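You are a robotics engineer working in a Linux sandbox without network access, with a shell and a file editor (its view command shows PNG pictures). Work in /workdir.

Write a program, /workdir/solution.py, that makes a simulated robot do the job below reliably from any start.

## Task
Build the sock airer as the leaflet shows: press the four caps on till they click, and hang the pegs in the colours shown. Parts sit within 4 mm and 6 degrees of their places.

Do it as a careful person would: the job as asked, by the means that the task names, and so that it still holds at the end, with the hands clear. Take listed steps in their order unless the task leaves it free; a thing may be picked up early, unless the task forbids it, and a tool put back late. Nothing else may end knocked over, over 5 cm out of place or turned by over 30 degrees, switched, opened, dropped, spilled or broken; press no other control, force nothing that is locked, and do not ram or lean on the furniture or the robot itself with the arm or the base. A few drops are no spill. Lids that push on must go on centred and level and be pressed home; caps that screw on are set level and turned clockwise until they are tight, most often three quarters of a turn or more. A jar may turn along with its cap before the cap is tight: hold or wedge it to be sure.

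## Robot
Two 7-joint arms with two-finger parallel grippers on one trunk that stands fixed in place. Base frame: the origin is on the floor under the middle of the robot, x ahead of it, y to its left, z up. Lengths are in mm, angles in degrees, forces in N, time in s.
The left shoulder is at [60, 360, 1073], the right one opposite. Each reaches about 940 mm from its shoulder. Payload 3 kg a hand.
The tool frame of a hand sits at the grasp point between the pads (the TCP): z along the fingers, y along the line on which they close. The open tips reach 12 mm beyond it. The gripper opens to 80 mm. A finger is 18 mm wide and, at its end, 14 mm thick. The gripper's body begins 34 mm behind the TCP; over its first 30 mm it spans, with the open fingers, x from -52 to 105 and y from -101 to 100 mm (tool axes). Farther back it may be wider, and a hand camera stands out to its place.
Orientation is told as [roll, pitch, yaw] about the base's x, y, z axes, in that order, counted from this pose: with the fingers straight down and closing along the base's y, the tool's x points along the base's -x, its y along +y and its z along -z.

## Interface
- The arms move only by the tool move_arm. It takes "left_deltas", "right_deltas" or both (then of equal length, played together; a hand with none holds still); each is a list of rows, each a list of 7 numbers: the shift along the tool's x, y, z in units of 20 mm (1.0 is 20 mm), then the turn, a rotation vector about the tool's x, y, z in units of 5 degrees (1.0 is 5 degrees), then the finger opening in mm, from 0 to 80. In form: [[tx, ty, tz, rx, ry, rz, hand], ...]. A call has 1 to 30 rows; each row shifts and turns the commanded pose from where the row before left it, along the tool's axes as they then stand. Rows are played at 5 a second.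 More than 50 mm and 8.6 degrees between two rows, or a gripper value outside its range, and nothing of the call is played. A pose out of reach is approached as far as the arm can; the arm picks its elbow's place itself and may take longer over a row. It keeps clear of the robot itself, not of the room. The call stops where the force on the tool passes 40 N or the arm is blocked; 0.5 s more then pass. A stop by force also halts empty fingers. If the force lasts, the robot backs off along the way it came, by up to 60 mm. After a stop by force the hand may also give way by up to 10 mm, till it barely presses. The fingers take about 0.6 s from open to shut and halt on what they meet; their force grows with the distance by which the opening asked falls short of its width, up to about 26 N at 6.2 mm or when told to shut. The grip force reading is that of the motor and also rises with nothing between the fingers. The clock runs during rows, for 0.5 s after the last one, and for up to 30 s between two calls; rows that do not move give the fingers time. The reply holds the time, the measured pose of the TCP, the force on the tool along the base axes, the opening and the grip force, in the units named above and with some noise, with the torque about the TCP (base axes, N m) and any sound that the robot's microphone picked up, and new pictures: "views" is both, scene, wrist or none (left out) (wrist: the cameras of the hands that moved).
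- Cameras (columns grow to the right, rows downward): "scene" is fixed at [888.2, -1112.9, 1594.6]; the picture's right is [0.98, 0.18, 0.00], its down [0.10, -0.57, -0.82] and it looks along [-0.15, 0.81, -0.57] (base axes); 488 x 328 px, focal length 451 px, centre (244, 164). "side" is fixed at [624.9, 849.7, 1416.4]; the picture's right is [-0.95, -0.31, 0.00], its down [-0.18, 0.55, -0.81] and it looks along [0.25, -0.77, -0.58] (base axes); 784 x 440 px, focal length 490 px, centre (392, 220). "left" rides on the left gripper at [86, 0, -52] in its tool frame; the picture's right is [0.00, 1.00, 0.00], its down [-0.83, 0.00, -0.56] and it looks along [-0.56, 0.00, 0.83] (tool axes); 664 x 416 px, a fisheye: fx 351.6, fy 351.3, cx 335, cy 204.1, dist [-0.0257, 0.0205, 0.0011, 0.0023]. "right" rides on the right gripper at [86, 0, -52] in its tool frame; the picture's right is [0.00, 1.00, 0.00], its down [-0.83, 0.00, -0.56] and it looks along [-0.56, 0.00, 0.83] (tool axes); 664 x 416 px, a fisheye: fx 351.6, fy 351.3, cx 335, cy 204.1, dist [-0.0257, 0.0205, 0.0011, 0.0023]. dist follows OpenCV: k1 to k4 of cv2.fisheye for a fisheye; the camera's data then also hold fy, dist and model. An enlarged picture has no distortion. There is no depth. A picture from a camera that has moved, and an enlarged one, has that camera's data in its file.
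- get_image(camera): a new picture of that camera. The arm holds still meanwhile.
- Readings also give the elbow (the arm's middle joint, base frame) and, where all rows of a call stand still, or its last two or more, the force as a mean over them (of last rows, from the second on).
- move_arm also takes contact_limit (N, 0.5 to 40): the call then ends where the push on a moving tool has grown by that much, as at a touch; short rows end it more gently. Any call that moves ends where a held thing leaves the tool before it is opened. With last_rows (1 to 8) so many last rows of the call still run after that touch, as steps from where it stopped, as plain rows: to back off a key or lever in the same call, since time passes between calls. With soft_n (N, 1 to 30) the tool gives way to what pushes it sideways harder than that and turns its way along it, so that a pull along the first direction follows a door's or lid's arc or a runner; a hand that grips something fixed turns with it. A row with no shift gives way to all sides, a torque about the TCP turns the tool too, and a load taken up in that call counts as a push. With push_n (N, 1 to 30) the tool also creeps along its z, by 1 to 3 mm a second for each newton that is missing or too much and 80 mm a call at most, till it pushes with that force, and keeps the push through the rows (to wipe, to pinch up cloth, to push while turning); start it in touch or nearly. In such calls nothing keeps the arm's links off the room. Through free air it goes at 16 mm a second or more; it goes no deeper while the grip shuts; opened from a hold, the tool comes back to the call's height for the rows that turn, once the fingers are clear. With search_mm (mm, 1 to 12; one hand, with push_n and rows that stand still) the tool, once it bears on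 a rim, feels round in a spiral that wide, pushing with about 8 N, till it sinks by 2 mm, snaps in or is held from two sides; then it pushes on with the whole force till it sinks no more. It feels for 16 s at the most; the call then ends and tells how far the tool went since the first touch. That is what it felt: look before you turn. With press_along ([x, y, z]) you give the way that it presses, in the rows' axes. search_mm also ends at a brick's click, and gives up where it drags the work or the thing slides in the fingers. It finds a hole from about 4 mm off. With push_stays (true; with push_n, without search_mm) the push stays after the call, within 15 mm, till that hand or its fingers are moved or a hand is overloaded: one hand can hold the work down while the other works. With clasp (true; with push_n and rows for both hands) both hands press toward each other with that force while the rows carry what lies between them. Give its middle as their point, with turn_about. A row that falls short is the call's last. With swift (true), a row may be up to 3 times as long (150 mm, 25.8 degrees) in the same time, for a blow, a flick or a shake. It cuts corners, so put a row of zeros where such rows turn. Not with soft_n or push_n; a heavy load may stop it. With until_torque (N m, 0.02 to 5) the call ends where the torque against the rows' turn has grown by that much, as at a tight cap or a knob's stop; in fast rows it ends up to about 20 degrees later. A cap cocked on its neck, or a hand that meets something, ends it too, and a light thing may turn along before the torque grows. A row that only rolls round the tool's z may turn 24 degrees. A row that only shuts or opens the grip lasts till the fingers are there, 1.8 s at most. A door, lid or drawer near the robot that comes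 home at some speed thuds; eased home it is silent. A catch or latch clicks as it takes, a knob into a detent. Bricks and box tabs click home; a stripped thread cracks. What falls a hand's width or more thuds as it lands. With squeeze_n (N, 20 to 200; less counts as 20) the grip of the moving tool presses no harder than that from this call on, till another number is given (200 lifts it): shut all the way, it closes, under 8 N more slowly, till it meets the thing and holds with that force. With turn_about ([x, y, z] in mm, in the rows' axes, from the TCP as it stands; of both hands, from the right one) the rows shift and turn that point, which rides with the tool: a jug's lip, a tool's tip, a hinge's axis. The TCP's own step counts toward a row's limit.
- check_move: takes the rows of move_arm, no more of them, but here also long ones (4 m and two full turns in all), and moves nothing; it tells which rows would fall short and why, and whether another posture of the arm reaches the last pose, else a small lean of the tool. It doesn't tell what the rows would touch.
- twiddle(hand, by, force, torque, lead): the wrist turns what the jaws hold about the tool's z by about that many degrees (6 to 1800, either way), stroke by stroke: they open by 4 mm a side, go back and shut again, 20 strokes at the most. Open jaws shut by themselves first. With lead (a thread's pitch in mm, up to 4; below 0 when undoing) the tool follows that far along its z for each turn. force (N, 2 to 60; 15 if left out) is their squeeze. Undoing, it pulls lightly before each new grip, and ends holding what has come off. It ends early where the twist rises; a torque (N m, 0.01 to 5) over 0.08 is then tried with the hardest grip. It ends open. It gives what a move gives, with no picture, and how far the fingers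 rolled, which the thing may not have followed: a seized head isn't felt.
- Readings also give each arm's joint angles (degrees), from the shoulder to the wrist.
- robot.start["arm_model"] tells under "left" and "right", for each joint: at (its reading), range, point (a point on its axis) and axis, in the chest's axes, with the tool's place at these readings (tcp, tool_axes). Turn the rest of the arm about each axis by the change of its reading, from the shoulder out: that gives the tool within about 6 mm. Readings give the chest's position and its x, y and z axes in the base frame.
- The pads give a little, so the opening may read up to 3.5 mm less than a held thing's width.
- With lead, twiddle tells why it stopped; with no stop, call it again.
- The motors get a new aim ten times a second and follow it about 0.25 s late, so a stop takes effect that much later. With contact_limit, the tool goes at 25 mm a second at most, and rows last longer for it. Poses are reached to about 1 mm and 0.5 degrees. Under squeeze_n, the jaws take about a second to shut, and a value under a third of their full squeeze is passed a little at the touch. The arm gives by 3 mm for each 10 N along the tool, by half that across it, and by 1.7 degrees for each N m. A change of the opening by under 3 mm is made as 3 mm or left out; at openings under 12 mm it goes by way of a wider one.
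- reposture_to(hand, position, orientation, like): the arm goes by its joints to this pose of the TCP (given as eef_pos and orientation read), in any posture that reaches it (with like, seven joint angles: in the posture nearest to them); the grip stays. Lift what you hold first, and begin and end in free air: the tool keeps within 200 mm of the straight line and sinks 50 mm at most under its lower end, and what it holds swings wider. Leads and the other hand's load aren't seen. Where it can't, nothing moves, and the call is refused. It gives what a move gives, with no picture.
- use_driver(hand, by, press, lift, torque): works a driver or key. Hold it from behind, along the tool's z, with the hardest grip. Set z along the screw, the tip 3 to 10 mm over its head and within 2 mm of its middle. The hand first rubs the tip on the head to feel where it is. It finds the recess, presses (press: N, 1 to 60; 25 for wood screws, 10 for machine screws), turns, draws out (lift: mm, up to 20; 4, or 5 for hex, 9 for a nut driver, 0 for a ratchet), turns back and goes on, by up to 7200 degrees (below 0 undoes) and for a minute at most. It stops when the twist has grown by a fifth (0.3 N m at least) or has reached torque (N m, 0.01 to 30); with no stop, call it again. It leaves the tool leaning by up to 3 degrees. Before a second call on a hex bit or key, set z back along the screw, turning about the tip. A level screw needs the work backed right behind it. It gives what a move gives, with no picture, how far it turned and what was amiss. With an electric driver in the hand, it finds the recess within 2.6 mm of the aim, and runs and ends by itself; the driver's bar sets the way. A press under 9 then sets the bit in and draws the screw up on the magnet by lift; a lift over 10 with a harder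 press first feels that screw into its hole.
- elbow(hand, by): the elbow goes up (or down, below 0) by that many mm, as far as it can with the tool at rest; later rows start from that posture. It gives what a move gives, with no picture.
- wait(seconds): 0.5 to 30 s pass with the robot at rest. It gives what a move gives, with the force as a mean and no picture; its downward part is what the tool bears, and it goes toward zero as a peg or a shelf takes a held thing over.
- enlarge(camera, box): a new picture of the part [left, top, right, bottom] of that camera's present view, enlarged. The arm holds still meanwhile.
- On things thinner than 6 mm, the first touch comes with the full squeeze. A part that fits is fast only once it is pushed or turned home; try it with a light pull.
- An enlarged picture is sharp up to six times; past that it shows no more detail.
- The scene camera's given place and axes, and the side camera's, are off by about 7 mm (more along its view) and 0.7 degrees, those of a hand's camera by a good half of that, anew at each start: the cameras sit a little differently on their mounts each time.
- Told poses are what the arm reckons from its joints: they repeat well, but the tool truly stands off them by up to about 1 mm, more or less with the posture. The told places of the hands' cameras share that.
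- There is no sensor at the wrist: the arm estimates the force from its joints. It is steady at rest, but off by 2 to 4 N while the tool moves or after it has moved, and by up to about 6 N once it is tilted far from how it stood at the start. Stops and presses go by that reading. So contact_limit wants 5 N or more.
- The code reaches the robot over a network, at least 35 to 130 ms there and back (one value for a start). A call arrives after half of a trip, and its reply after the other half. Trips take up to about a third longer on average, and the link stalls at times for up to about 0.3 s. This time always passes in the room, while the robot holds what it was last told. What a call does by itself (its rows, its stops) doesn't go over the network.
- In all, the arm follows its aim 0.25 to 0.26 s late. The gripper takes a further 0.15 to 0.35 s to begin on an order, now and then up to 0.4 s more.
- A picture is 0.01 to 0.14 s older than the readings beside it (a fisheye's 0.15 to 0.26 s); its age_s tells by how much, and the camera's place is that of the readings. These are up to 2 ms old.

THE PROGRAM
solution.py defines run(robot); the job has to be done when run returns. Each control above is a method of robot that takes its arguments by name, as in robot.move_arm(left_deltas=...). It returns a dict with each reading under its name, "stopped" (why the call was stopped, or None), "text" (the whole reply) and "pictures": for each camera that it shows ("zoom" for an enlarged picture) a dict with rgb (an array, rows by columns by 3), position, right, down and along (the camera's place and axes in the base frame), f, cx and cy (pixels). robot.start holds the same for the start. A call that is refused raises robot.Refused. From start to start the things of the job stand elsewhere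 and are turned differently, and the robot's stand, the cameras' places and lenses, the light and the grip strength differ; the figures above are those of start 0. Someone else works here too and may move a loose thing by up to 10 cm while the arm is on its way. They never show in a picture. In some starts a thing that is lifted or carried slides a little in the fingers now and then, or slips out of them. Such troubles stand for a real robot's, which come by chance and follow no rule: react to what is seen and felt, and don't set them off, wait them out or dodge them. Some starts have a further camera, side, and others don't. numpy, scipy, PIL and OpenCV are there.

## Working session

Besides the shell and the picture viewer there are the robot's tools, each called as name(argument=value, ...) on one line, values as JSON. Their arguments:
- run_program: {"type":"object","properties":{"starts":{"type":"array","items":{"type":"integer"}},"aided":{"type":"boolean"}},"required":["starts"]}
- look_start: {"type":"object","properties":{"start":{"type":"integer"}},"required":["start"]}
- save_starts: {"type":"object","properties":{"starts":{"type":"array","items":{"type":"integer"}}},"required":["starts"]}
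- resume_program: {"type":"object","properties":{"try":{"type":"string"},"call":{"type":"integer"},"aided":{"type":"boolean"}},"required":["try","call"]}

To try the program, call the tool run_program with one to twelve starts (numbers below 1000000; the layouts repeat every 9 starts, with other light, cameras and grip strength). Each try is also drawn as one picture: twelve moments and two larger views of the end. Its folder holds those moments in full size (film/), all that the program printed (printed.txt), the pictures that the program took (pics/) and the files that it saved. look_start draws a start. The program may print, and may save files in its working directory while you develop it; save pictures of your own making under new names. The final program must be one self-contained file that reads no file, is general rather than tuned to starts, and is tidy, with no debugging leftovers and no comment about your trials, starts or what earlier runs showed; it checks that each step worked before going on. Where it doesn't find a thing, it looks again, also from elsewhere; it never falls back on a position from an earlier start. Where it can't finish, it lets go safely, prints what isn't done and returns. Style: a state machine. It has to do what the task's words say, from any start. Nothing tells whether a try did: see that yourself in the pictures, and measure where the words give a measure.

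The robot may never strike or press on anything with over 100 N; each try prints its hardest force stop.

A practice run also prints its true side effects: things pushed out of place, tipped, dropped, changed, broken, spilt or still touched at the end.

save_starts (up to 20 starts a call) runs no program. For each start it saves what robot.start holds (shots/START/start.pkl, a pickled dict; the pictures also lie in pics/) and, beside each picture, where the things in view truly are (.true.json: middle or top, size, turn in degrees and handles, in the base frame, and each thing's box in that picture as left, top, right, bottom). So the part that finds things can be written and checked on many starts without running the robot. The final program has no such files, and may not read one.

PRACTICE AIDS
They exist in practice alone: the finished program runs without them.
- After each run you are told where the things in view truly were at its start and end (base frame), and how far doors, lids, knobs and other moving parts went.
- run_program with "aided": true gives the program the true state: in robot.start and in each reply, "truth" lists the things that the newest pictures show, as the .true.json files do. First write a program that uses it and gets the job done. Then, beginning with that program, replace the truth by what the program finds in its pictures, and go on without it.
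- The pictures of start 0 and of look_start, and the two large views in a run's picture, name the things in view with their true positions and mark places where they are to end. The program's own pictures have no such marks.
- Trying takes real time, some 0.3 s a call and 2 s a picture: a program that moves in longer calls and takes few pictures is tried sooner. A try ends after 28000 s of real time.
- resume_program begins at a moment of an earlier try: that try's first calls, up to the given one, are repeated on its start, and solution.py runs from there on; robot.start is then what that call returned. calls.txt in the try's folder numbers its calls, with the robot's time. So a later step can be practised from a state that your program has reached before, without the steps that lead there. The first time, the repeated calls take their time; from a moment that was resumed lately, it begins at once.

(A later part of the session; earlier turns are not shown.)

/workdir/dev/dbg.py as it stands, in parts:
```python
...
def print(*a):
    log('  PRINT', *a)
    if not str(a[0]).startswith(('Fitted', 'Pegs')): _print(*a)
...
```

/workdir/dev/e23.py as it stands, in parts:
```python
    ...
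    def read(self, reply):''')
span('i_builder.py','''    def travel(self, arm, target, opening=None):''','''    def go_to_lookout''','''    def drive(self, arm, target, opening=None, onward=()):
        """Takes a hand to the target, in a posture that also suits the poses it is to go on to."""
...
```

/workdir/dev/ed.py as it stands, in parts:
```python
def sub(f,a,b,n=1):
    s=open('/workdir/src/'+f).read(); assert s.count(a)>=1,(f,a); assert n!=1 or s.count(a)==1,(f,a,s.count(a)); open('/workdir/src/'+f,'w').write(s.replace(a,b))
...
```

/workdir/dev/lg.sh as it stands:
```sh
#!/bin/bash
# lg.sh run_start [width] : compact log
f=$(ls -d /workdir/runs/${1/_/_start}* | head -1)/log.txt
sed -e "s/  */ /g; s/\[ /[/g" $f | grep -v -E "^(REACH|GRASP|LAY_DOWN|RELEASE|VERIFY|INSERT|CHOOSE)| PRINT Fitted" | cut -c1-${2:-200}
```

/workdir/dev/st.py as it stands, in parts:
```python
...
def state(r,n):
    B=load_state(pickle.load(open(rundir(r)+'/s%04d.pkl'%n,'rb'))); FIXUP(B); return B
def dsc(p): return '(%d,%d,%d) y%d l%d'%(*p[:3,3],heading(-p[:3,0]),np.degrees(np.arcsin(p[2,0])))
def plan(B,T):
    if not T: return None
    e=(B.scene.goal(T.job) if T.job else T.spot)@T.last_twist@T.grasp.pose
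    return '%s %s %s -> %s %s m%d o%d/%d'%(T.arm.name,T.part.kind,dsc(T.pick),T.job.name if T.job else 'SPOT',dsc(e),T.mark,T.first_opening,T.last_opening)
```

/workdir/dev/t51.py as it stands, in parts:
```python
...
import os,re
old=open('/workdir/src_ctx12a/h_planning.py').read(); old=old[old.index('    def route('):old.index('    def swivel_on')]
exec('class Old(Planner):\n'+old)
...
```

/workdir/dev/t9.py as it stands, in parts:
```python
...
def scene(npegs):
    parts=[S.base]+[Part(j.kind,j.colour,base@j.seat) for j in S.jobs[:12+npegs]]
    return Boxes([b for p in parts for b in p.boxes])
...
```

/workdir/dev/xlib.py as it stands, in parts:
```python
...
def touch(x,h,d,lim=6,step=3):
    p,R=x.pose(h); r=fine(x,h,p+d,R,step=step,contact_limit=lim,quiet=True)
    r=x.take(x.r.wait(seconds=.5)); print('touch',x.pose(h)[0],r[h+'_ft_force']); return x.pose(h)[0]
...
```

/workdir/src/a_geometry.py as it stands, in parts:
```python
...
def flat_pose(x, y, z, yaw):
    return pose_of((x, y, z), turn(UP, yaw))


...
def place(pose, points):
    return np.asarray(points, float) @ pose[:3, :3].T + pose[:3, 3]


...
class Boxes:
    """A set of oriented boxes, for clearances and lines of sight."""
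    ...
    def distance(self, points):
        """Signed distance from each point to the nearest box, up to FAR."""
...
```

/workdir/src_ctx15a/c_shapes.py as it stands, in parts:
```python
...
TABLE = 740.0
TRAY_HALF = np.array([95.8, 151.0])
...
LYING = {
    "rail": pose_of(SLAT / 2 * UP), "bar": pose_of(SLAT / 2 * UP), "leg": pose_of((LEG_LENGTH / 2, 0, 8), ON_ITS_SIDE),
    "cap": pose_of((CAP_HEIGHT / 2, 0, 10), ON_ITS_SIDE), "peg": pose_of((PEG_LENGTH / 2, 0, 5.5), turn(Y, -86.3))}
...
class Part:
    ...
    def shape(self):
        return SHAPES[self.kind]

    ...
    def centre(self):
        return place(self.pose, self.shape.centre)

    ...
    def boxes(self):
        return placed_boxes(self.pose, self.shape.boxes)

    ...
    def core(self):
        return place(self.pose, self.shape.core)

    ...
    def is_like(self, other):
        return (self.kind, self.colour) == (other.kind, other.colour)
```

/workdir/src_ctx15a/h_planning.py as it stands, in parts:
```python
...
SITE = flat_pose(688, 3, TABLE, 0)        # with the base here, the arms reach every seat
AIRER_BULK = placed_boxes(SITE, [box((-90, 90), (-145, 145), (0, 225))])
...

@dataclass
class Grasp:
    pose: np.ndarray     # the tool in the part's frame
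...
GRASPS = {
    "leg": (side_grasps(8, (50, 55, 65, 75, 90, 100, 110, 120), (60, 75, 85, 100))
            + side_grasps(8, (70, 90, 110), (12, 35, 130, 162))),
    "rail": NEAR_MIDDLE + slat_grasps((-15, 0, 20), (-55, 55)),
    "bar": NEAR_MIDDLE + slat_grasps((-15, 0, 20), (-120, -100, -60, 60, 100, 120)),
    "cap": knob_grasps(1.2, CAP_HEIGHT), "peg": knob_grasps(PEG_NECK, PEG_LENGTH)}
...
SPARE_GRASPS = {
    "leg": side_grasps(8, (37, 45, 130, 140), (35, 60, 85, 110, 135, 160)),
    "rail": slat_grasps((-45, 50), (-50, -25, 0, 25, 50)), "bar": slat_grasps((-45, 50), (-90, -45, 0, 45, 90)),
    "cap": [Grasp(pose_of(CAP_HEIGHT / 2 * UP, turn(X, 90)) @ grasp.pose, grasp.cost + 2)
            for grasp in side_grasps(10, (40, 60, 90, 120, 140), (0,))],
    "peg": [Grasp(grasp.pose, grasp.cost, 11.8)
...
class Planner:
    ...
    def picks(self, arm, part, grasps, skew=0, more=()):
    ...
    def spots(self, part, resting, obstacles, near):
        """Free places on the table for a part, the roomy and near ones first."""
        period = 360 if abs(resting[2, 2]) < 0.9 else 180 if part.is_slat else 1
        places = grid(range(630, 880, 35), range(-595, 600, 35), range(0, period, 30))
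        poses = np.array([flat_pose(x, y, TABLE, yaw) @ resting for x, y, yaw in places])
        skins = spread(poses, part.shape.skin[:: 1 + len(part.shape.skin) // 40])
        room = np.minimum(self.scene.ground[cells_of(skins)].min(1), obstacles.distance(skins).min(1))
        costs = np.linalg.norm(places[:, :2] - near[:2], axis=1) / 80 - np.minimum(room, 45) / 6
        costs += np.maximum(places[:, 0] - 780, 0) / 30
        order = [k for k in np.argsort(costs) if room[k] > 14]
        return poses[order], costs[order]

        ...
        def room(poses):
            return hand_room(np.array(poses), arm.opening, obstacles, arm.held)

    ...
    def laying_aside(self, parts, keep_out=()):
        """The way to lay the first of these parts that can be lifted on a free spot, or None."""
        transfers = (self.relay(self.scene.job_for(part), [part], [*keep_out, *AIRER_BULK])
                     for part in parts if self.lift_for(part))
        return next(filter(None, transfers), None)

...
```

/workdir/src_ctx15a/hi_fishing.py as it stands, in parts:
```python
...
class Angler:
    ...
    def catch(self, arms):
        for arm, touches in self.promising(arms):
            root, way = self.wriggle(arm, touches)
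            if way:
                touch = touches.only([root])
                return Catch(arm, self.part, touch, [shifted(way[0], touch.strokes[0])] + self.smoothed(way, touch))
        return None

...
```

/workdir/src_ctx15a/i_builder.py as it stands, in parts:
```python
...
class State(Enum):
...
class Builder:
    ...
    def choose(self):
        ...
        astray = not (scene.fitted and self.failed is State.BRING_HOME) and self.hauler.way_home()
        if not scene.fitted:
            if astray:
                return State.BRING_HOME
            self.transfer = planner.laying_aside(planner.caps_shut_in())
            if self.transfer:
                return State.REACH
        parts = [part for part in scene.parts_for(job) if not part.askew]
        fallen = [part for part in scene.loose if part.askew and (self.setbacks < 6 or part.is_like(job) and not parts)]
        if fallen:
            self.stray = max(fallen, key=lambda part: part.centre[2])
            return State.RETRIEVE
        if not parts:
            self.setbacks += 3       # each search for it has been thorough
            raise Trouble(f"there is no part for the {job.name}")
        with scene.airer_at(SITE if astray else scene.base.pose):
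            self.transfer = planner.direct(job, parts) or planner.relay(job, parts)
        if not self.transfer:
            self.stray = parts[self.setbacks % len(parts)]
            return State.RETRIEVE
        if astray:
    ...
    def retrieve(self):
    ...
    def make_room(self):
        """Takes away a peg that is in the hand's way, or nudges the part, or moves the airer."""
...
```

View /workdir/view/a.png

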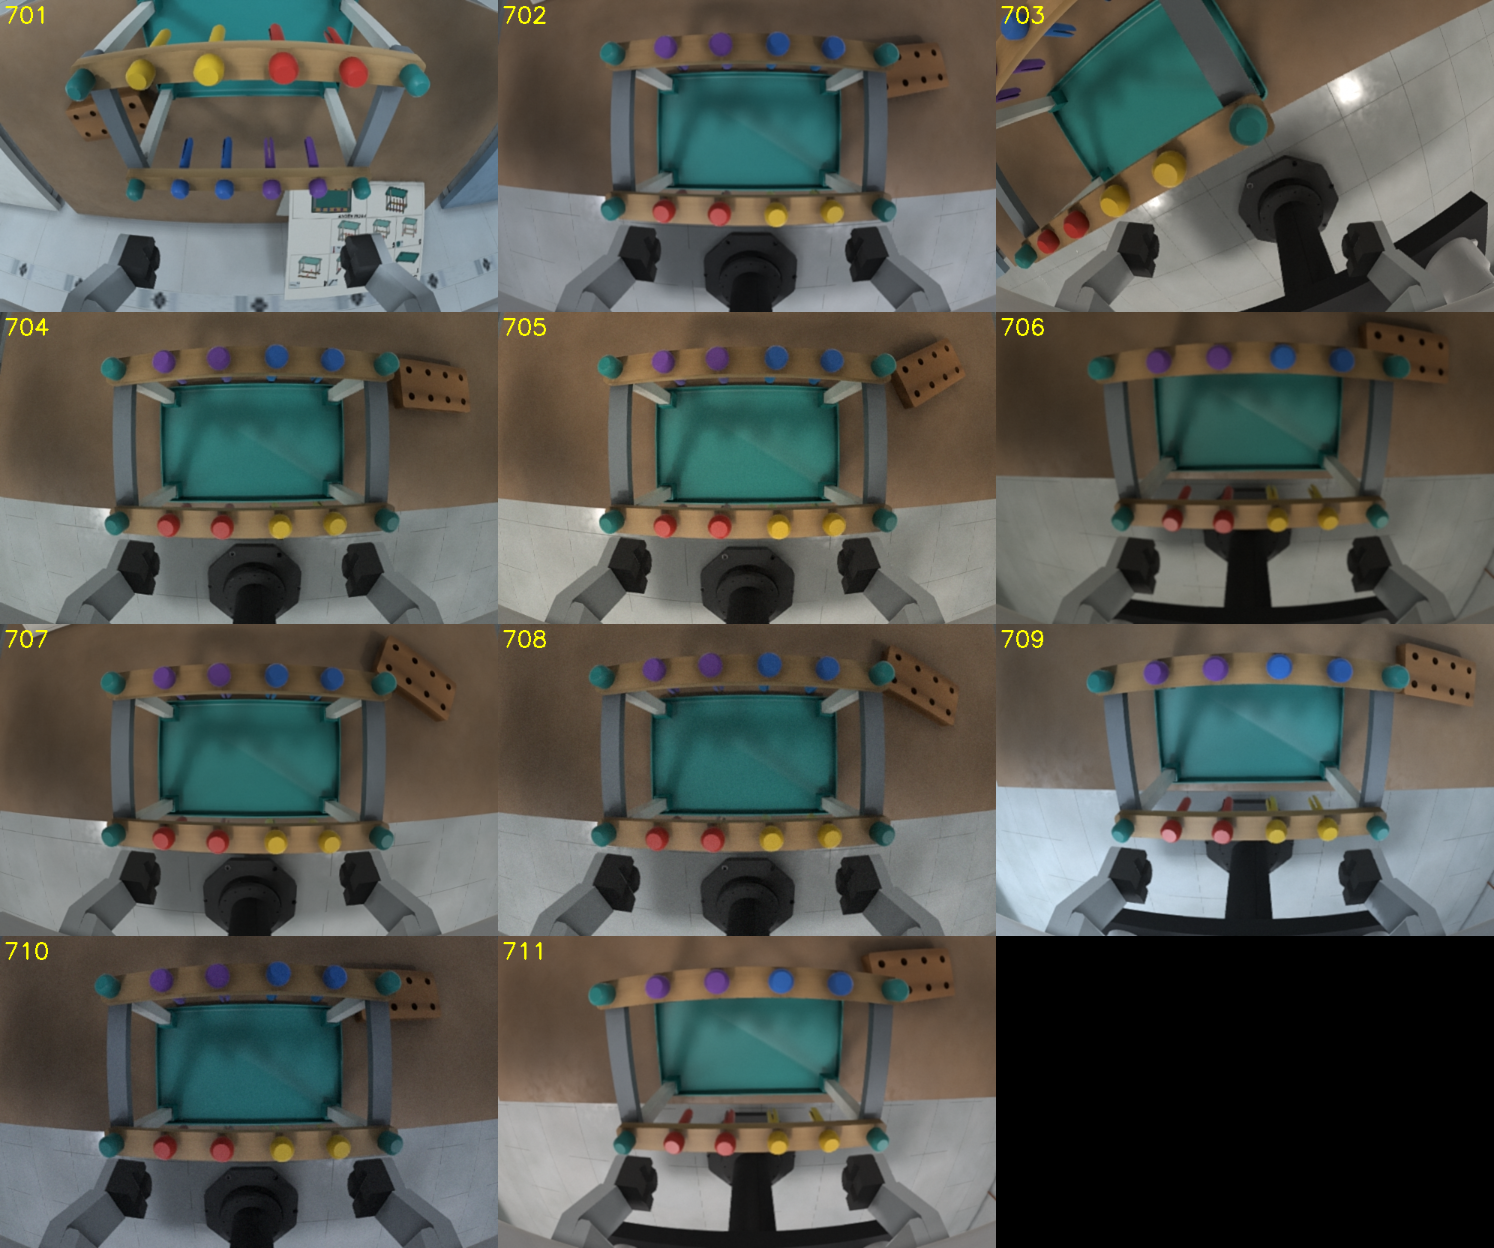

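View /workdir/runs/043_start700/film.png

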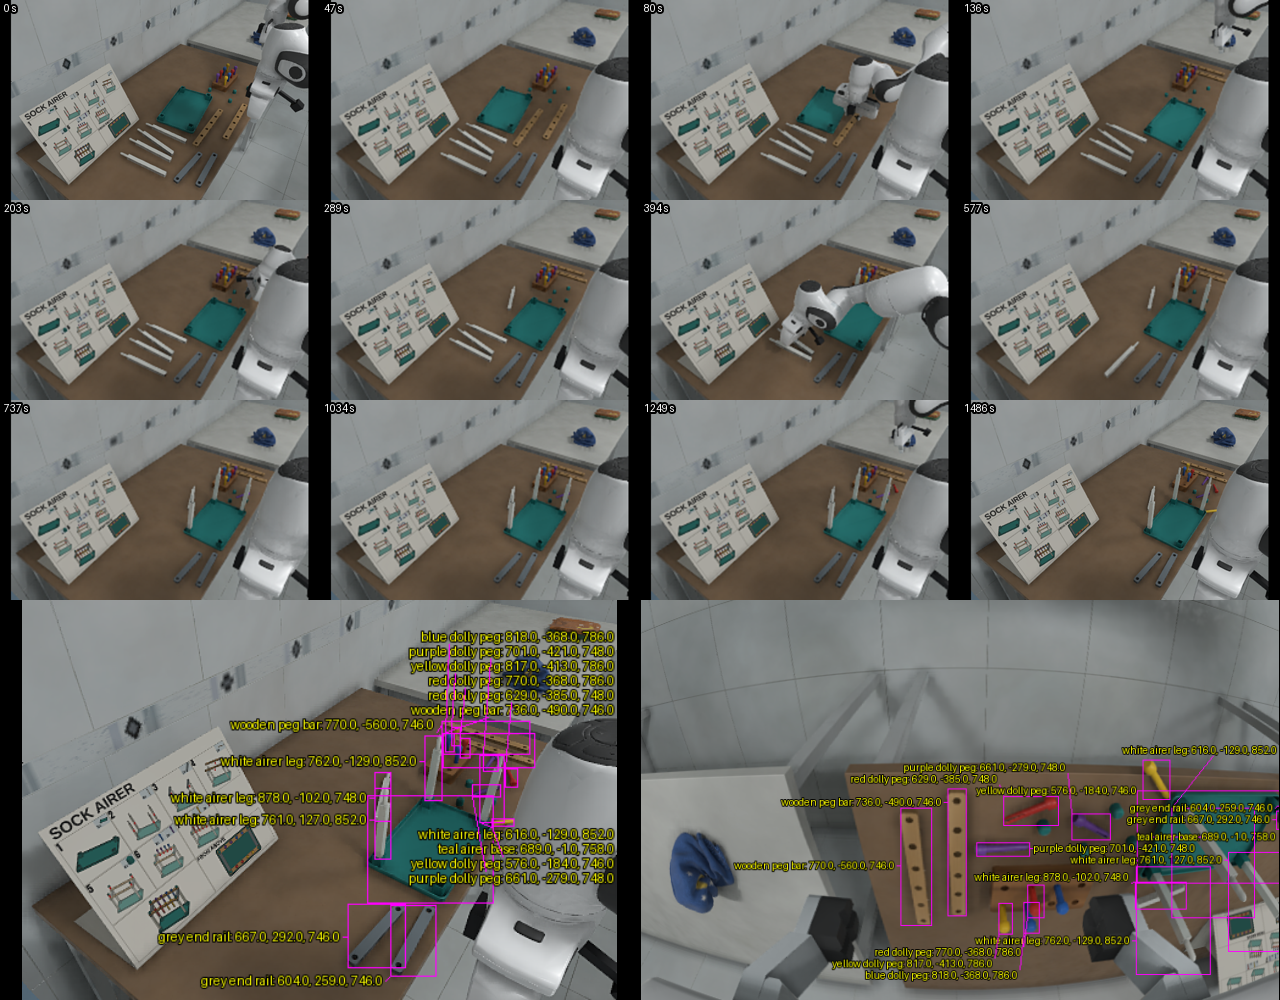

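```bash
cd /workdir/dev; cat st.py; head -c 1500 ../runs/043_start700/calls.txt; ls ../runs/037_start601/*.pkl | head -40 | tr '\n' ' '; ./lg.sh 037_601 150 | grep -v " fit " | grep -E "PLAN|STOCK|^[A-Z]" | head -50
```

```text
"""offline access to dumped states"""
exec(open('/workdir/dev/ov.py').read().split("if __name__")[0])
import time
_s=open('/workdir/dev/dbg.py').read(); exec(_s[_s.index('def load_state'):_s.index('class Halt')])
exec(_s[_s.index('def FIXUP'):_s.index('def run(robot)')])
def state(r,n):
    B=load_state(pickle.load(open(rundir(r)+'/s%04d.pkl'%n,'rb'))); FIXUP(B); return B
def dsc(p): return '(%d,%d,%d) y%d l%d'%(*p[:3,3],heading(-p[:3,0]),np.degrees(np.arcsin(p[2,0])))
def plan(B,T):
    if not T: return None
    e=(B.scene.goal(T.job) if T.job else T.spot)@T.last_twist@T.grasp.pose
    return '%s %s %s -> %s %s m%d o%d/%d'%(T.arm.name,T.part.kind,dsc(T.pick),T.job.name if T.job else 'SPOT',dsc(e),T.mark,T.first_opening,T.last_opening)
1 3.5 s move_arm
2 5.4 s move_arm
3 7.2 s move_arm
4 7.3 s get_image
5 9.5 s move_arm
6 9.7 s get_image
7 11.7 s get_image
8 14.1 s move_arm
9 14.2 s get_image
10 17.8 s move_arm
11 20.7 s move_arm
12 22.5 s move_arm
13 22.6 s get_image
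14 24.7 s move_arm
15 24.8 s get_image
16 26.7 s get_image
17 29.1 s move_arm
18 29.3 s get_image
19 31.1 s move_arm
20 31.2 s enlarge
21 47.3 s move_arm
22 52.6 s move_arm
23 52.7 s get_image
24 54.3 s move_arm
25 55.1 s move_arm
26 55.9 s move_arm
27 56.8 s move_arm
28 58.8 s move_arm
29 59.6 s move_arm
30 60.4 s move_arm
31 61.2 s move_arm
32 62.5 s move_arm
33 63.7 s move_arm
34 68.6 s move_arm
35 70.4 s move_arm
36 71.6 s move_arm
37 73.4 s move_arm
38 80.3 s move_arm
39 80.5 s get_image
40 82.1 s move_arm
41 83.7 s move_arm
42 84.5 s move_arm
43 85.7 s move_arm
44 87.1 s move_arm
45 92.5 s move_arm
46 94.3 s move_arm
47 95.6 s move_arm
48 97.4 s move_arm
49 106.3 s move_arm
50 106.4 s get_image
51 108.1 s move_arm
52 109.9 s move_arm
53 114.1 s move_arm
54 116.7 s move_arm
55 116.9 s get_image
56 128.2 s move_arm
57 128.4 s get_image
58 135.7 s move_arm
59 135.8 s get_image
60 138.4 s move_arm
61 138.5 s get_image
62 142.2 s move_arm
63 145.2 s move_arm
64 145.3 s get_image
65 147.8 s move_arm
66 147.9 s get_image
67 181.3 s move_arm
68 188.2 s move_arm
69 188.2 s get_image
70 191.3 s move_arm
71 192.1 s move_arm
72 192.9 s move_arm
73 194.7 s move_arm
74 195.5 s move_arm
75 196.3 s move_arm
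76 197.2 s move_arm
77 198.4 s move_arm
78 199../runs/037_start601/fits.pkl ../runs/037_start601/round0020.pkl ../runs/037_start601/round0326.pkl ../runs/037_start601/round0373.pkl ../runs/037_start601/round0430.pkl ../runs/037_start601/round0468.pkl ../runs/037_start601/round0494.pkl ../runs/037_start601/round0519.pkl ../runs/037_start601/round0594.pkl ../runs/037_start601/s0020.pkl ../runs/037_start601/s0034.pkl ../runs/037_start601/s0045.pkl ../runs/037_start601/s0052.pkl ../runs/037_start601/s0068.pkl ../runs/037_start601/s0083.pkl ../runs/037_start601/s0085.pkl ../runs/037_start601/s0094.pkl ../runs/037_start601/s0104.pkl ../runs/037_start601/s0106.pkl ../runs/037_start601/s0121.pkl ../runs/037_start601/s0123.pkl ../runs/037_start601/s0133.pkl ../runs/037_start601/s0142.pkl ../runs/037_start601/s0153.pkl ../runs/037_start601/s0155.pkl ../runs/037_start601/s0167.pkl ../runs/037_start601/s0175.pkl ../runs/037_start601/s0191.pkl ../runs/037_start601/s0193.pkl ../runs/037_start601/s0204.pkl ../runs/037_start601/s0215.pkl ../runs/037_start601/s0219.pkl ../runs/037_start601/s0230.pkl ../runs/037_start601/s0237.pkl ../runs/037_start601/s0241.pkl ../runs/037_start601/s0252.pkl ../runs/037_start601/s0254.pkl ../runs/037_start601/s0257.pkl ../runs/037_start601/s0262.pkl ../runs/037_start601/s0268.pkl LOOK_ROUND #0 t=0
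READ_LEAFLET #18 t=31
TAKE_STOCK #20 t=33
 STOCK {'rail': 2, 'leg': 4, 'peg': 8, 'cap': 4, 'bar': 2} base [853.5 -3.7] 9 cpu 11
BRING_HOME #20 t=33
 PLAN right bar (616,-67) y92 l0 -> SPOT (770,-560) y0 l0 m62 o38/38 cpu 2s
BRING_HOME #34 t=73
 PLAN right bar (702,19) y91 l0 -> SPOT (710,-490) y0 l0 m59 o38/38 cpu 2s
BRING_HOME #45 t=96
MOVE_BASE #45 t=96
 PLAN right cap (828,-222) y119 l29 -> SPOT (630,-245) y-135 l30 m58 o32/32 cpu 3s
 PLAN left leg (801,383) y6 l0 -> SPOT (724,473) y-60 l0 m60 o28/28 cpu 3s
 PLAN left leg (724,473) y-60 l39 -> far right leg (751,-127) y0 l-49 m60 o28/28 cpu 2s
SIGHT_SEAT #83 t=176
ALIGN #94 t=197
 PLAN left leg (823,192) y3 l-9 -> SPOT (724,473) y-60 l-10 m59 o28/28 cpu 3s
 PLAN left leg (770,199) y3 l0 -> SPOT (724,473) y-60 l0 m61 o28/28 cpu 3s
 PLAN left leg (724,473) y-60 l39 -> near right leg (613,-118) y-89 l-49 m61 o28/28 cpu 1s
SIGHT_SEAT #121 t=244
ALIGN #133 t=266
 PLAN left leg (834,265) y-6 l-9 -> SPOT (724,473) y-60 l-10 m60 o28/28 cpu 2s
 PLAN left leg (724,473) y-60 l39 -> far left leg (760,137) y-90 l-49 m61 o28/28 cpu 1s
SIGHT_SEAT #153 t=300
ALIGN #167 t=319
 PLAN left leg (824,310) y2 l0 -> SPOT (780,333) y-120 l0 m58 o28/28 cpu 1s
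 PLAN left leg (780,333) y-120 l39 -> near left leg (612,135) y-89 l-49 m61 o28/28 cpu 0s
SIGHT_SEAT #191 t=360
ALIGN #204 t=378
 PLAN left rail (666,291) y-94 l10 -> right rail (687,-128) y-179 l10 m59 o34/34 cpu 1s
SIGHT_SEAT #215 t=394
ALIGN #230 t=419
 PLAN left rail (603,258) y-86 l0 -> left rail (686,127) y0 l0 m61 o34/34 cpu 0s
SIGHT_SEAT #237 t=432
ALIGN #252 t=452
RECOVER #254 t=457
 PLAN right bar (770,-560) y0 l-14 -> far bar (759,-1) y90 l-14 m57 o38/38 cpu 0s
SIGHT_SEAT #257 t=460
ALIGN #268 t=486
 PLAN right bar (710,-490) y0 l0 -> near bar (613,-26) y90 l0 m59 o38/38 cpu 1s
SIGHT_SEAT #277 t=500
ALIGN #288 t=520
 PLAN right cap (709,-284) y-164 l30 -> far left cap (759,125) y-149 l30 m60 o32/32 cpu 2s
ALIGN #309 t=553
RECOVER #311 t=559
RECOVER #316 t=565
LOOK_ROUND #316 t=565
TAKE_STOCK #326 t=586
 STOCK {'peg': 8, 'cap': 4} base [685.6 -3.8] 0 cpu 6
 PLAN right cap (658,-360) y135 l30 -> far left cap (759,121) y-165 l30 m59 o32/32 cpu 1s
ALIGN #339 t=613
```

```bash
cd /workdir/dev; cat > t65.py <<'EOF'
from st import *
np.set_printoptions(precision=1,suppress=True)
for n in (83,106,142,175):
    B=state('037_601',n); S=B.scene; P=B.planner
    legs=[p for p in S.loose if p.kind=='leg']
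    print('== state',n,'fitted',[p.kind for p in S.fitted],'loose legs',[p.centre[:2].round() for p in legs])
    leg=legs[0]
    for yaw in (-106,74):
        leg.pose=flat_pose(878,-102,TABLE,yaw)@LYING['leg']
        t=time.process_time()
        now=[P.picks(a,leg,GRASPS['leg']+SPARE_GRASPS['leg']).marks.max() for a in B.arms]
        later=[P.picks(a,leg,GRASPS['leg']+SPARE_GRASPS['leg'],more=AIRER_BULK).marks.max() for a in B.arms]
        print(yaw,'ends',leg.core[[0,-1],:2].round(),'now',now,'later',later,'%.1f'%(time.process_time()-t))
        t=time.process_time(); print('  aside',plan(B,P.laying_aside([leg])),'%.1f'%(time.process_time()-t))
EOF
export OMP_NUM_THREADS=1; python3 t65.py; python3 - <<'EOF'
import glob,cv2,numpy as np
fs=sorted(glob.glob('/workdir/runs/043_start700/pics/*.png')); print(len(fs), fs[20:50])
EOF
```

```text
== state 83 fitted [] loose legs [array([735., 455.]), array([844., 193.]), array([846., 312.]), array([855., 263.])]
-106 ends [[ 852. -194.]
 [ 904.  -10.]] now [np.float64(-1000.0), np.float64(-1000.0)] later [np.float64(-1000.0), np.float64(-1000.0)] 0.0
  aside None 0.9
74 ends [[ 904.  -10.]
 [ 852. -194.]] now [np.float64(-1000.0), np.float64(-1000.0)] later [np.float64(-1000.0), np.float64(-1000.0)] 0.0
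  aside right leg (862,-155,756) y24 l-19 -> SPOT (601,-363,756) y59 l-19 m49 o58/28 0.8
== state 106 fitted ['leg'] loose legs [array([792., 200.]), array([846., 312.]), array([855., 263.])]
-106 ends [[ 852. -194.]
 [ 904.  -10.]] now [np.float64(-1000.0), np.float64(-1000.0)] later [np.float64(-1000.0), np.float64(-1000.0)] 0.0
  aside None 0.3
74 ends [[ 904.  -10.]
 [ 852. -194.]] now [np.float64(-1000.0), np.float64(-1000.0)] later [np.float64(-1000.0), np.float64(-1000.0)] 0.0
  aside None 0.3
== state 142 fitted ['leg', 'leg'] loose legs [array([846., 312.]), array([855., 263.])]
-106 ends [[ 852. -194.]
 [ 904.  -10.]] now [np.float64(-1000.0), np.float64(-1000.0)] later [np.float64(-1000.0), np.float64(-1000.0)] 0.0
  aside None 0.2
74 ends [[ 904.  -10.]
 [ 852. -194.]] now [np.float64(-1000.0), np.float64(-1000.0)] later [np.float64(-1000.0), np.float64(-1000.0)] 0.0
  aside None 0.2
== state 175 fitted ['leg', 'leg', 'leg'] loose legs [array([846., 312.])]
-106 ends [[ 852. -194.]
 [ 904.  -10.]] now [np.float64(-1000.0), np.float64(-1000.0)] later [np.float64(-1000.0), np.float64(-1000.0)] 0.0
  aside None 0.2
74 ends [[ 904.  -10.]
 [ 852. -194.]] now [np.float64(-1000.0), np.float64(-1000.0)] later [np.float64(-1000.0), np.float64(-1000.0)] 0.0
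  aside None 0.3
122 ['/workdir/runs/043_start700/pics/081_left.png', '/workdir/runs/043_start700/pics/083_left.png', '/workdir/runs/043_start700/pics/087_right.png', '/workdir/runs/043_start700/pics/107_left.png', '/workdir/runs/043_start700/pics/122_left.png', '/workdir/runs/043_start700/pics/125_left.png', '/workdir/runs/043_start700/pics/139_right.png', '/workdir/runs/043_start700/pics/141_right.png', '/workdir/runs/043_start700/pics/145_left.png', '/workdir/runs/043_start700/pics/147_left.png', '/workdir/runs/043_start700/pics/150_left.png', '/workdir/runs/043_start700/pics/164_left.png', '/workdir/runs/043_start700/pics/166_left.png', '/workdir/runs/043_start700/pics/178_left.png', '/workdir/runs/043_start700/pics/185_left.png', '/workdir/runs/043_start700/pics/188_left.png', '/workdir/runs/043_start700/pics/200_right.png', '/workdir/runs/043_start700/pics/203_right.png', '/workdir/runs/043_start700/pics/206_left.png', '/workdir/runs/043_start700/pics/208_left.png', '/workdir/runs/043_start700/pics/211_left.png', '/workdir/runs/043_start700/pics/223_left.png', '/workdir/runs/043_start700/pics/226_left.png', '/workdir/runs/043_start700/pics/235_left.png', '/workdir/runs/043_start700/pics/237_left.png', '/workdir/runs/043_start700/pics/247_left.png', '/workdir/runs/043_start700/pics/249_left.png', '/workdir/runs/043_start700/pics/264_left.png', '/workdir/runs/043_start700/pics/266_left.png', '/workdir/runs/043_start700/pics/281_right.png']
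```

```bash
cd /workdir/dev; cat > t66.py <<'EOF'
from st import *
np.set_printoptions(precision=1,suppress=True)
def outcome(B,part):
    S,P=B.scene,B.planner; t=time.process_time(); B.stray=part
    try:
        s=B.retrieve()
        if s is State.MAKE_ROOM: s=B.make_room()
        txt=s.name
        if s is State.REACH: txt+=' '+plan(B,B.transfer)
        if s is State.NUDGE: txt+=' %s stroke %s -> %s'%(B.catch.arm.name,B.catch.touch.strokes[0],place(B.catch.touch.outcomes[0],part.shape.core[[0,-1]])[:,:2].round().tolist())
        if s is State.FISH: txt+=' '+dsc(B.catch.touch.tools[0])
    except Trouble as e: txt='DEAD '+str(e)
    return txt+' %.0fs'%(time.process_time()-t)
if __name__=='__main__':
  for n in (83,106,142,175):
    for yaw in (-106,74):
        B=state('037_601',n); S=B.scene
        leg=[p for p in S.loose if p.kind=='leg'][0]
        leg.pose=flat_pose(878,-102,TABLE,yaw)@LYING['leg']
        print(n,len(S.fitted),yaw,outcome(B,leg),flush=True)
EOF
export OMP_NUM_THREADS=1; python3 t66.py; python3 - <<'EOF'
import cv2,numpy as np
ims=[cv2.imread(f'/workdir/runs/043_start700/pics/{n}.png') for n in ('139_right','141_right','145_left','147_left')]
cv2.imwrite('/workdir/view/a.png',np.vstack([np.hstack(ims[:2]),np.hstack(ims[2:])]))
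EOF
```

```text
83 0 -106 REACH right peg (811,-276,828) y-29 l-50 -> SPOT (644,-316,757) y-120 l36 m53 o32/32 6s
83 0 74 REACH right leg (862,-155,756) y24 l-19 -> SPOT (601,-363,756) y59 l-19 m49 o58/28 1s
106 1 -106 REACH right peg (810,-278,828) y-15 l-50 -> SPOT (644,-316,757) y-120 l36 m48 o32/32 5s
106 1 74 FISH (859,-193,758) y-147 l13 3s
142 2 -106 REACH right peg (811,-283,828) y30 l-50 -> SPOT (644,-316,757) y-120 l36 m45 o32/32 5s
142 2 74 REACH right peg (811,-283,828) y30 l-50 -> SPOT (644,-316,757) y-120 l36 m45 o32/32 4s
175 3 -106 REACH right peg (811,-283,828) y30 l-50 -> SPOT (644,-316,757) y-120 l36 m45 o32/32 5s
175 3 74 REACH right peg (811,-283,828) y30 l-50 -> SPOT (644,-316,757) y-120 l36 m45 o32/32 5s
```

View /workdir/view/a.png

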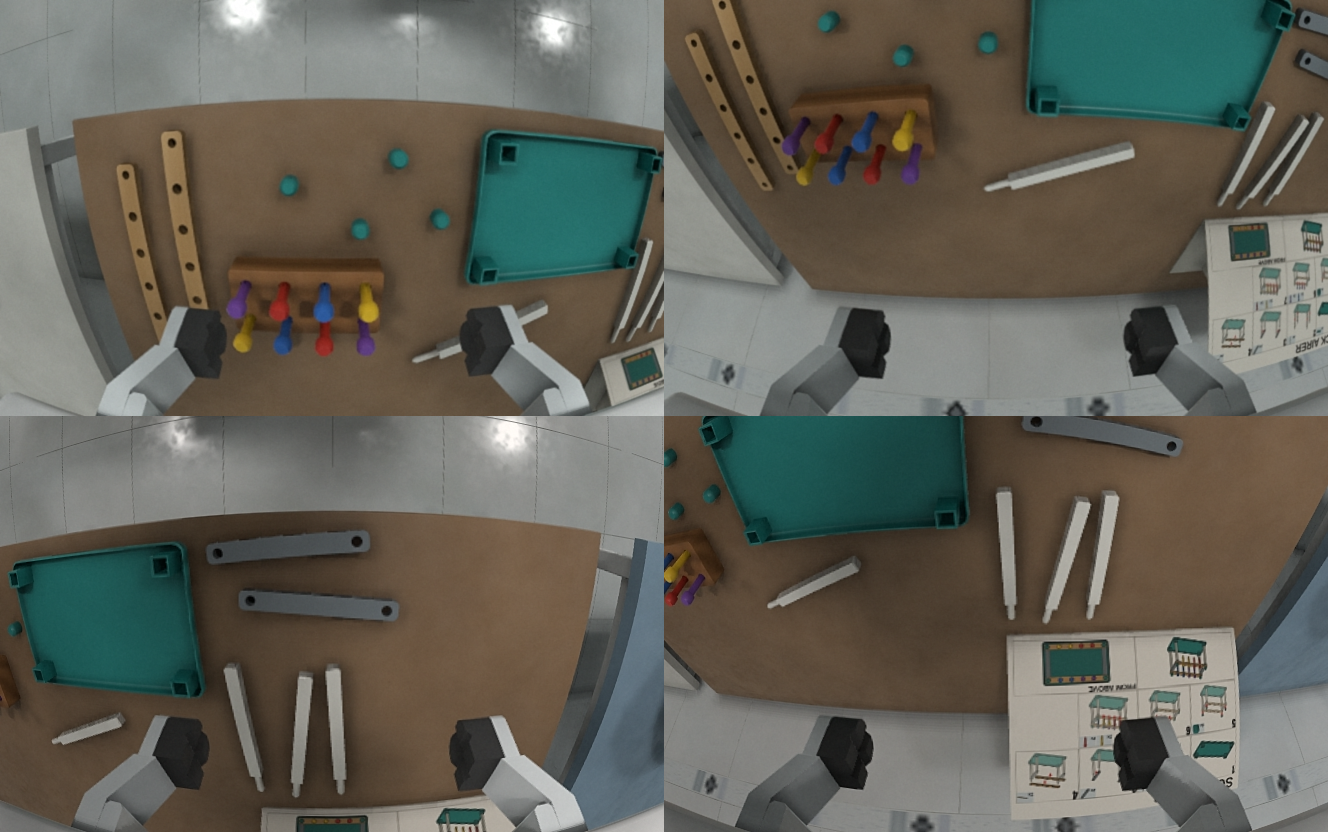

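```bash
cd /workdir/dev; sed -i 's/for yaw in (-106,74)/for yaw in (106,)/' t66.py; export OMP_NUM_THREADS=1; python3 t66.py
```

```text
83 0 106 FISH (859,-88,756) y-116 l42 4s
106 1 106 NUDGE left stroke [-24.   83.9  -0. ] -> [[828.0, 74.0], [880.0, -110.0]] 25s
142 2 106 REACH right peg (811,-283,828) y30 l-50 -> SPOT (644,-316,757) y-120 l36 m45 o32/32 5s
175 3 106 DEAD no hand can fetch the white leg 140s
```

```bash
cd /workdir/dev; cat > /tmp/e.py <<'EOF'
from ed import *
sub('h_planning.py','''@dataclass
class Grasp:''','''def is_behind_site(point, margin=0.0):
    """Whether the arms would have to reach over the built airer to get there."""
    x, y = point[:2] - SITE[:2, 3]
    return x > TRAY_HALF[0] - margin and abs(y) < TRAY_HALF[1] + 25 + margin


@dataclass
class Grasp:''')
sub('h_planning.py','''if room[k] > 14]''','''if room[k] > 14 and not is_behind_site(places[k], 15)]''')
sub('i_builder.py','''        fallen = [part for part in scene.loose if part.askew and (self.setbacks < 6 or part.is_like(job) and not parts)]
        if fallen:
            self.stray = max(fallen, key=lambda part: part.centre[2])
            return State.RETRIEVE
''','''        strays = [part for part in scene.loose if self.setbacks < 6 or part.is_like(job) and not parts]
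        is_growing = job.kind not in ("cap", "peg")
        strays = [part for part in strays if part.askew or is_growing and is_behind_site(part.centre)]
        if strays:
            self.stray = max(strays, key=lambda part: part.centre[2])
            return State.RETRIEVE
''')
EOF
PYTHONPATH=.:$PYTHONPATH python3 /tmp/e.py
cat > t67.py <<'EOF'
"""dead ends for parts behind the airer, by stage"""
from t66 import *
rng=np.random.default_rng(int(sys.argv[1]))
cases=[(83,'leg'),(106,'leg'),(142,'leg'),(175,'leg'),(215,'rail'),(237,'rail'),(257,'bar'),(277,'bar')]
for rep in range(3):
  for n,kind in cases:
    B=state('037_601',n); S=B.scene
    part=[p for p in S.loose if p.kind==kind][0]
    while True:
        part.pose=flat_pose(rng.uniform(790,890),rng.uniform(-175,175),TABLE,rng.uniform(0,360))@LYING[kind]
        if Boxes(S.boxes(part)).distance(part.skin).min()>1: break
    print(n,[p.kind[0] for p in S.fitted],kind,part.core[[0,-1],:2].round().tolist(),outcome(B,part),flush=True)
EOF
export OMP_NUM_THREADS=1; (python3 t67.py 1 > /tmp/t67_1.txt 2>&1 &) ; (python3 t67.py 2 > /tmp/t67_2.txt 2>&1 &) ; sleep 420; cat /tmp/t67_1.txt /tmp/t67_2.txt
```

```text
83 [] leg [[800.0, -22.0], [969.0, -110.0]] REACH left leg (821,-32,756) y152 l40 -> SPOT (699,516,756) y119 l40 m42 o28/28 2s
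106 ['l'] leg [[792.0, 191.0], [854.0, 11.0]] REACH left leg (816,120,756) y-70 l-20 -> SPOT (724,473,756) y-60 l-20 m59 o28/28 2s
142 ['l', 'l'] leg [[811.0, -179.0], [810.0, 12.0]] REACH right peg (811,-283,828) y30 l-50 -> SPOT (644,-316,757) y-120 l36 m45 o32/32 5s
175 ['l', 'l', 'l'] leg [[774.0, -201.0], [910.0, -68.0]] FISH (787,-186,755) y-109 l5 7s
215 ['l', 'l', 'l', 'l'] rail [[800.0, 78.0], [935.0, 1.0]] DEAD no hand can fetch the grey rail 108s
237 ['l', 'l', 'l', 'l', 'r'] rail [[808.0, -19.0], [891.0, -149.0]] FISH (820,-36,757) y130 l34 3s
257 ['l', 'l', 'l', 'l', 'r', 'r'] bar [[839.0, 131.0], [843.0, -123.0]] DEAD no hand can fetch the wood bar 113s
277 ['l', 'l', 'l', 'l', 'r', 'r', 'b'] bar [[828.0, 12.0], [910.0, -228.0]] DEAD no hand can fetch the wood bar 110s
83 [] leg [[799.0, -78.0], [960.0, 24.0]] REACH right peg (763,-419,827) y-135 l59 -> SPOT (629,-440,757) y29 l-26 m53 o32/32 5s
106 ['l'] leg [[822.0, 54.0], [924.0, 216.0]] REACH left leg (861,117,756) y-147 l40 -> SPOT (724,473,756) y119 l40 m50 o38/28 1s
142 ['l', 'l'] leg [[837.0, 187.0], [792.0, 1.0]] REACH left leg (825,138,756) y-78 l-20 -> SPOT (712,459,756) y-60 l-20 m57 o38/28 1s
83 [] leg [[912.0, 99.0], [800.0, -55.0]] REACH right leg (824,-21,756) y-100 l44 -> SPOT (602,-361,756) y-120 l44 m42 o38/28 1s
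106 ['l'] leg [[856.0, 43.0], [826.0, 231.0]] REACH left leg (842,131,756) y99 l34 -> SPOT (732,460,756) y-60 l34 m51 o28/28 1s
142 ['l', 'l'] leg [[935.0, -79.0], [784.0, -196.0]] FISH (795,-182,758) y-107 l15 4s
175 ['l', 'l', 'l'] leg [[839.0, -90.0], [907.0, 89.0]] DEAD no hand can fetch the white leg 147s
215 ['l', 'l', 'l', 'l'] rail [[808.0, -68.0], [840.0, 84.0]] DEAD no hand can fetch the grey rail 115s
237 ['l', 'l', 'l', 'l', 'r'] rail [[823.0, -88.0], [777.0, -235.0]] REACH right peg (811,-283,828) y30 l-50 -> SPOT (644,-316,757) y-120 l36 m45 o32/32 3s
257 ['l', 'l', 'l', 'l', 'r', 'r'] bar [[771.0, 248.0], [900.0, 30.0]] REACH left bar (774,242,755) y-59 l-14 -> SPOT (631,340,755) y-29 l-14 m45 o38/38 1s
277 ['l', 'l', 'l', 'l', 'r', 'r', 'b'] bar [[824.0, -152.0], [909.0, 87.0]] DEAD no hand can fetch the wood bar 93s
83 [] leg [[962.0, -103.0], [783.0, -170.0]] REACH right leg (878,-134,756) y20 l-24 -> SPOT (632,-309,756) y59 l-24 m52 o28/28 1s
106 ['l'] leg [[848.0, 68.0], [928.0, -106.0]] REACH left leg (858,45,756) y139 l40 -> SPOT (699,516,756) y119 l40 m39 o38/28 1s
142 ['l', 'l'] leg [[910.0, -62.0], [862.0, -246.0]] REACH right leg (871,-208,756) y-154 l19 -> SPOT (601,-363,756) y-120 l19 m39 o58/28 1s
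175 ['l', 'l', 'l'] leg [[906.0, 37.0], [854.0, 220.0]] REACH left leg (865,180,756) y105 l44 -> SPOT (778,291,756) y120 l44 m42 o28/28 1s
215 ['l', 'l', 'l', 'l'] rail [[803.0, 54.0], [855.0, -92.0]] NUDGE right stroke [  4.9 -13.7   0. ] -> [[807.0, 40.0], [860.0, -105.0]] 9s
```

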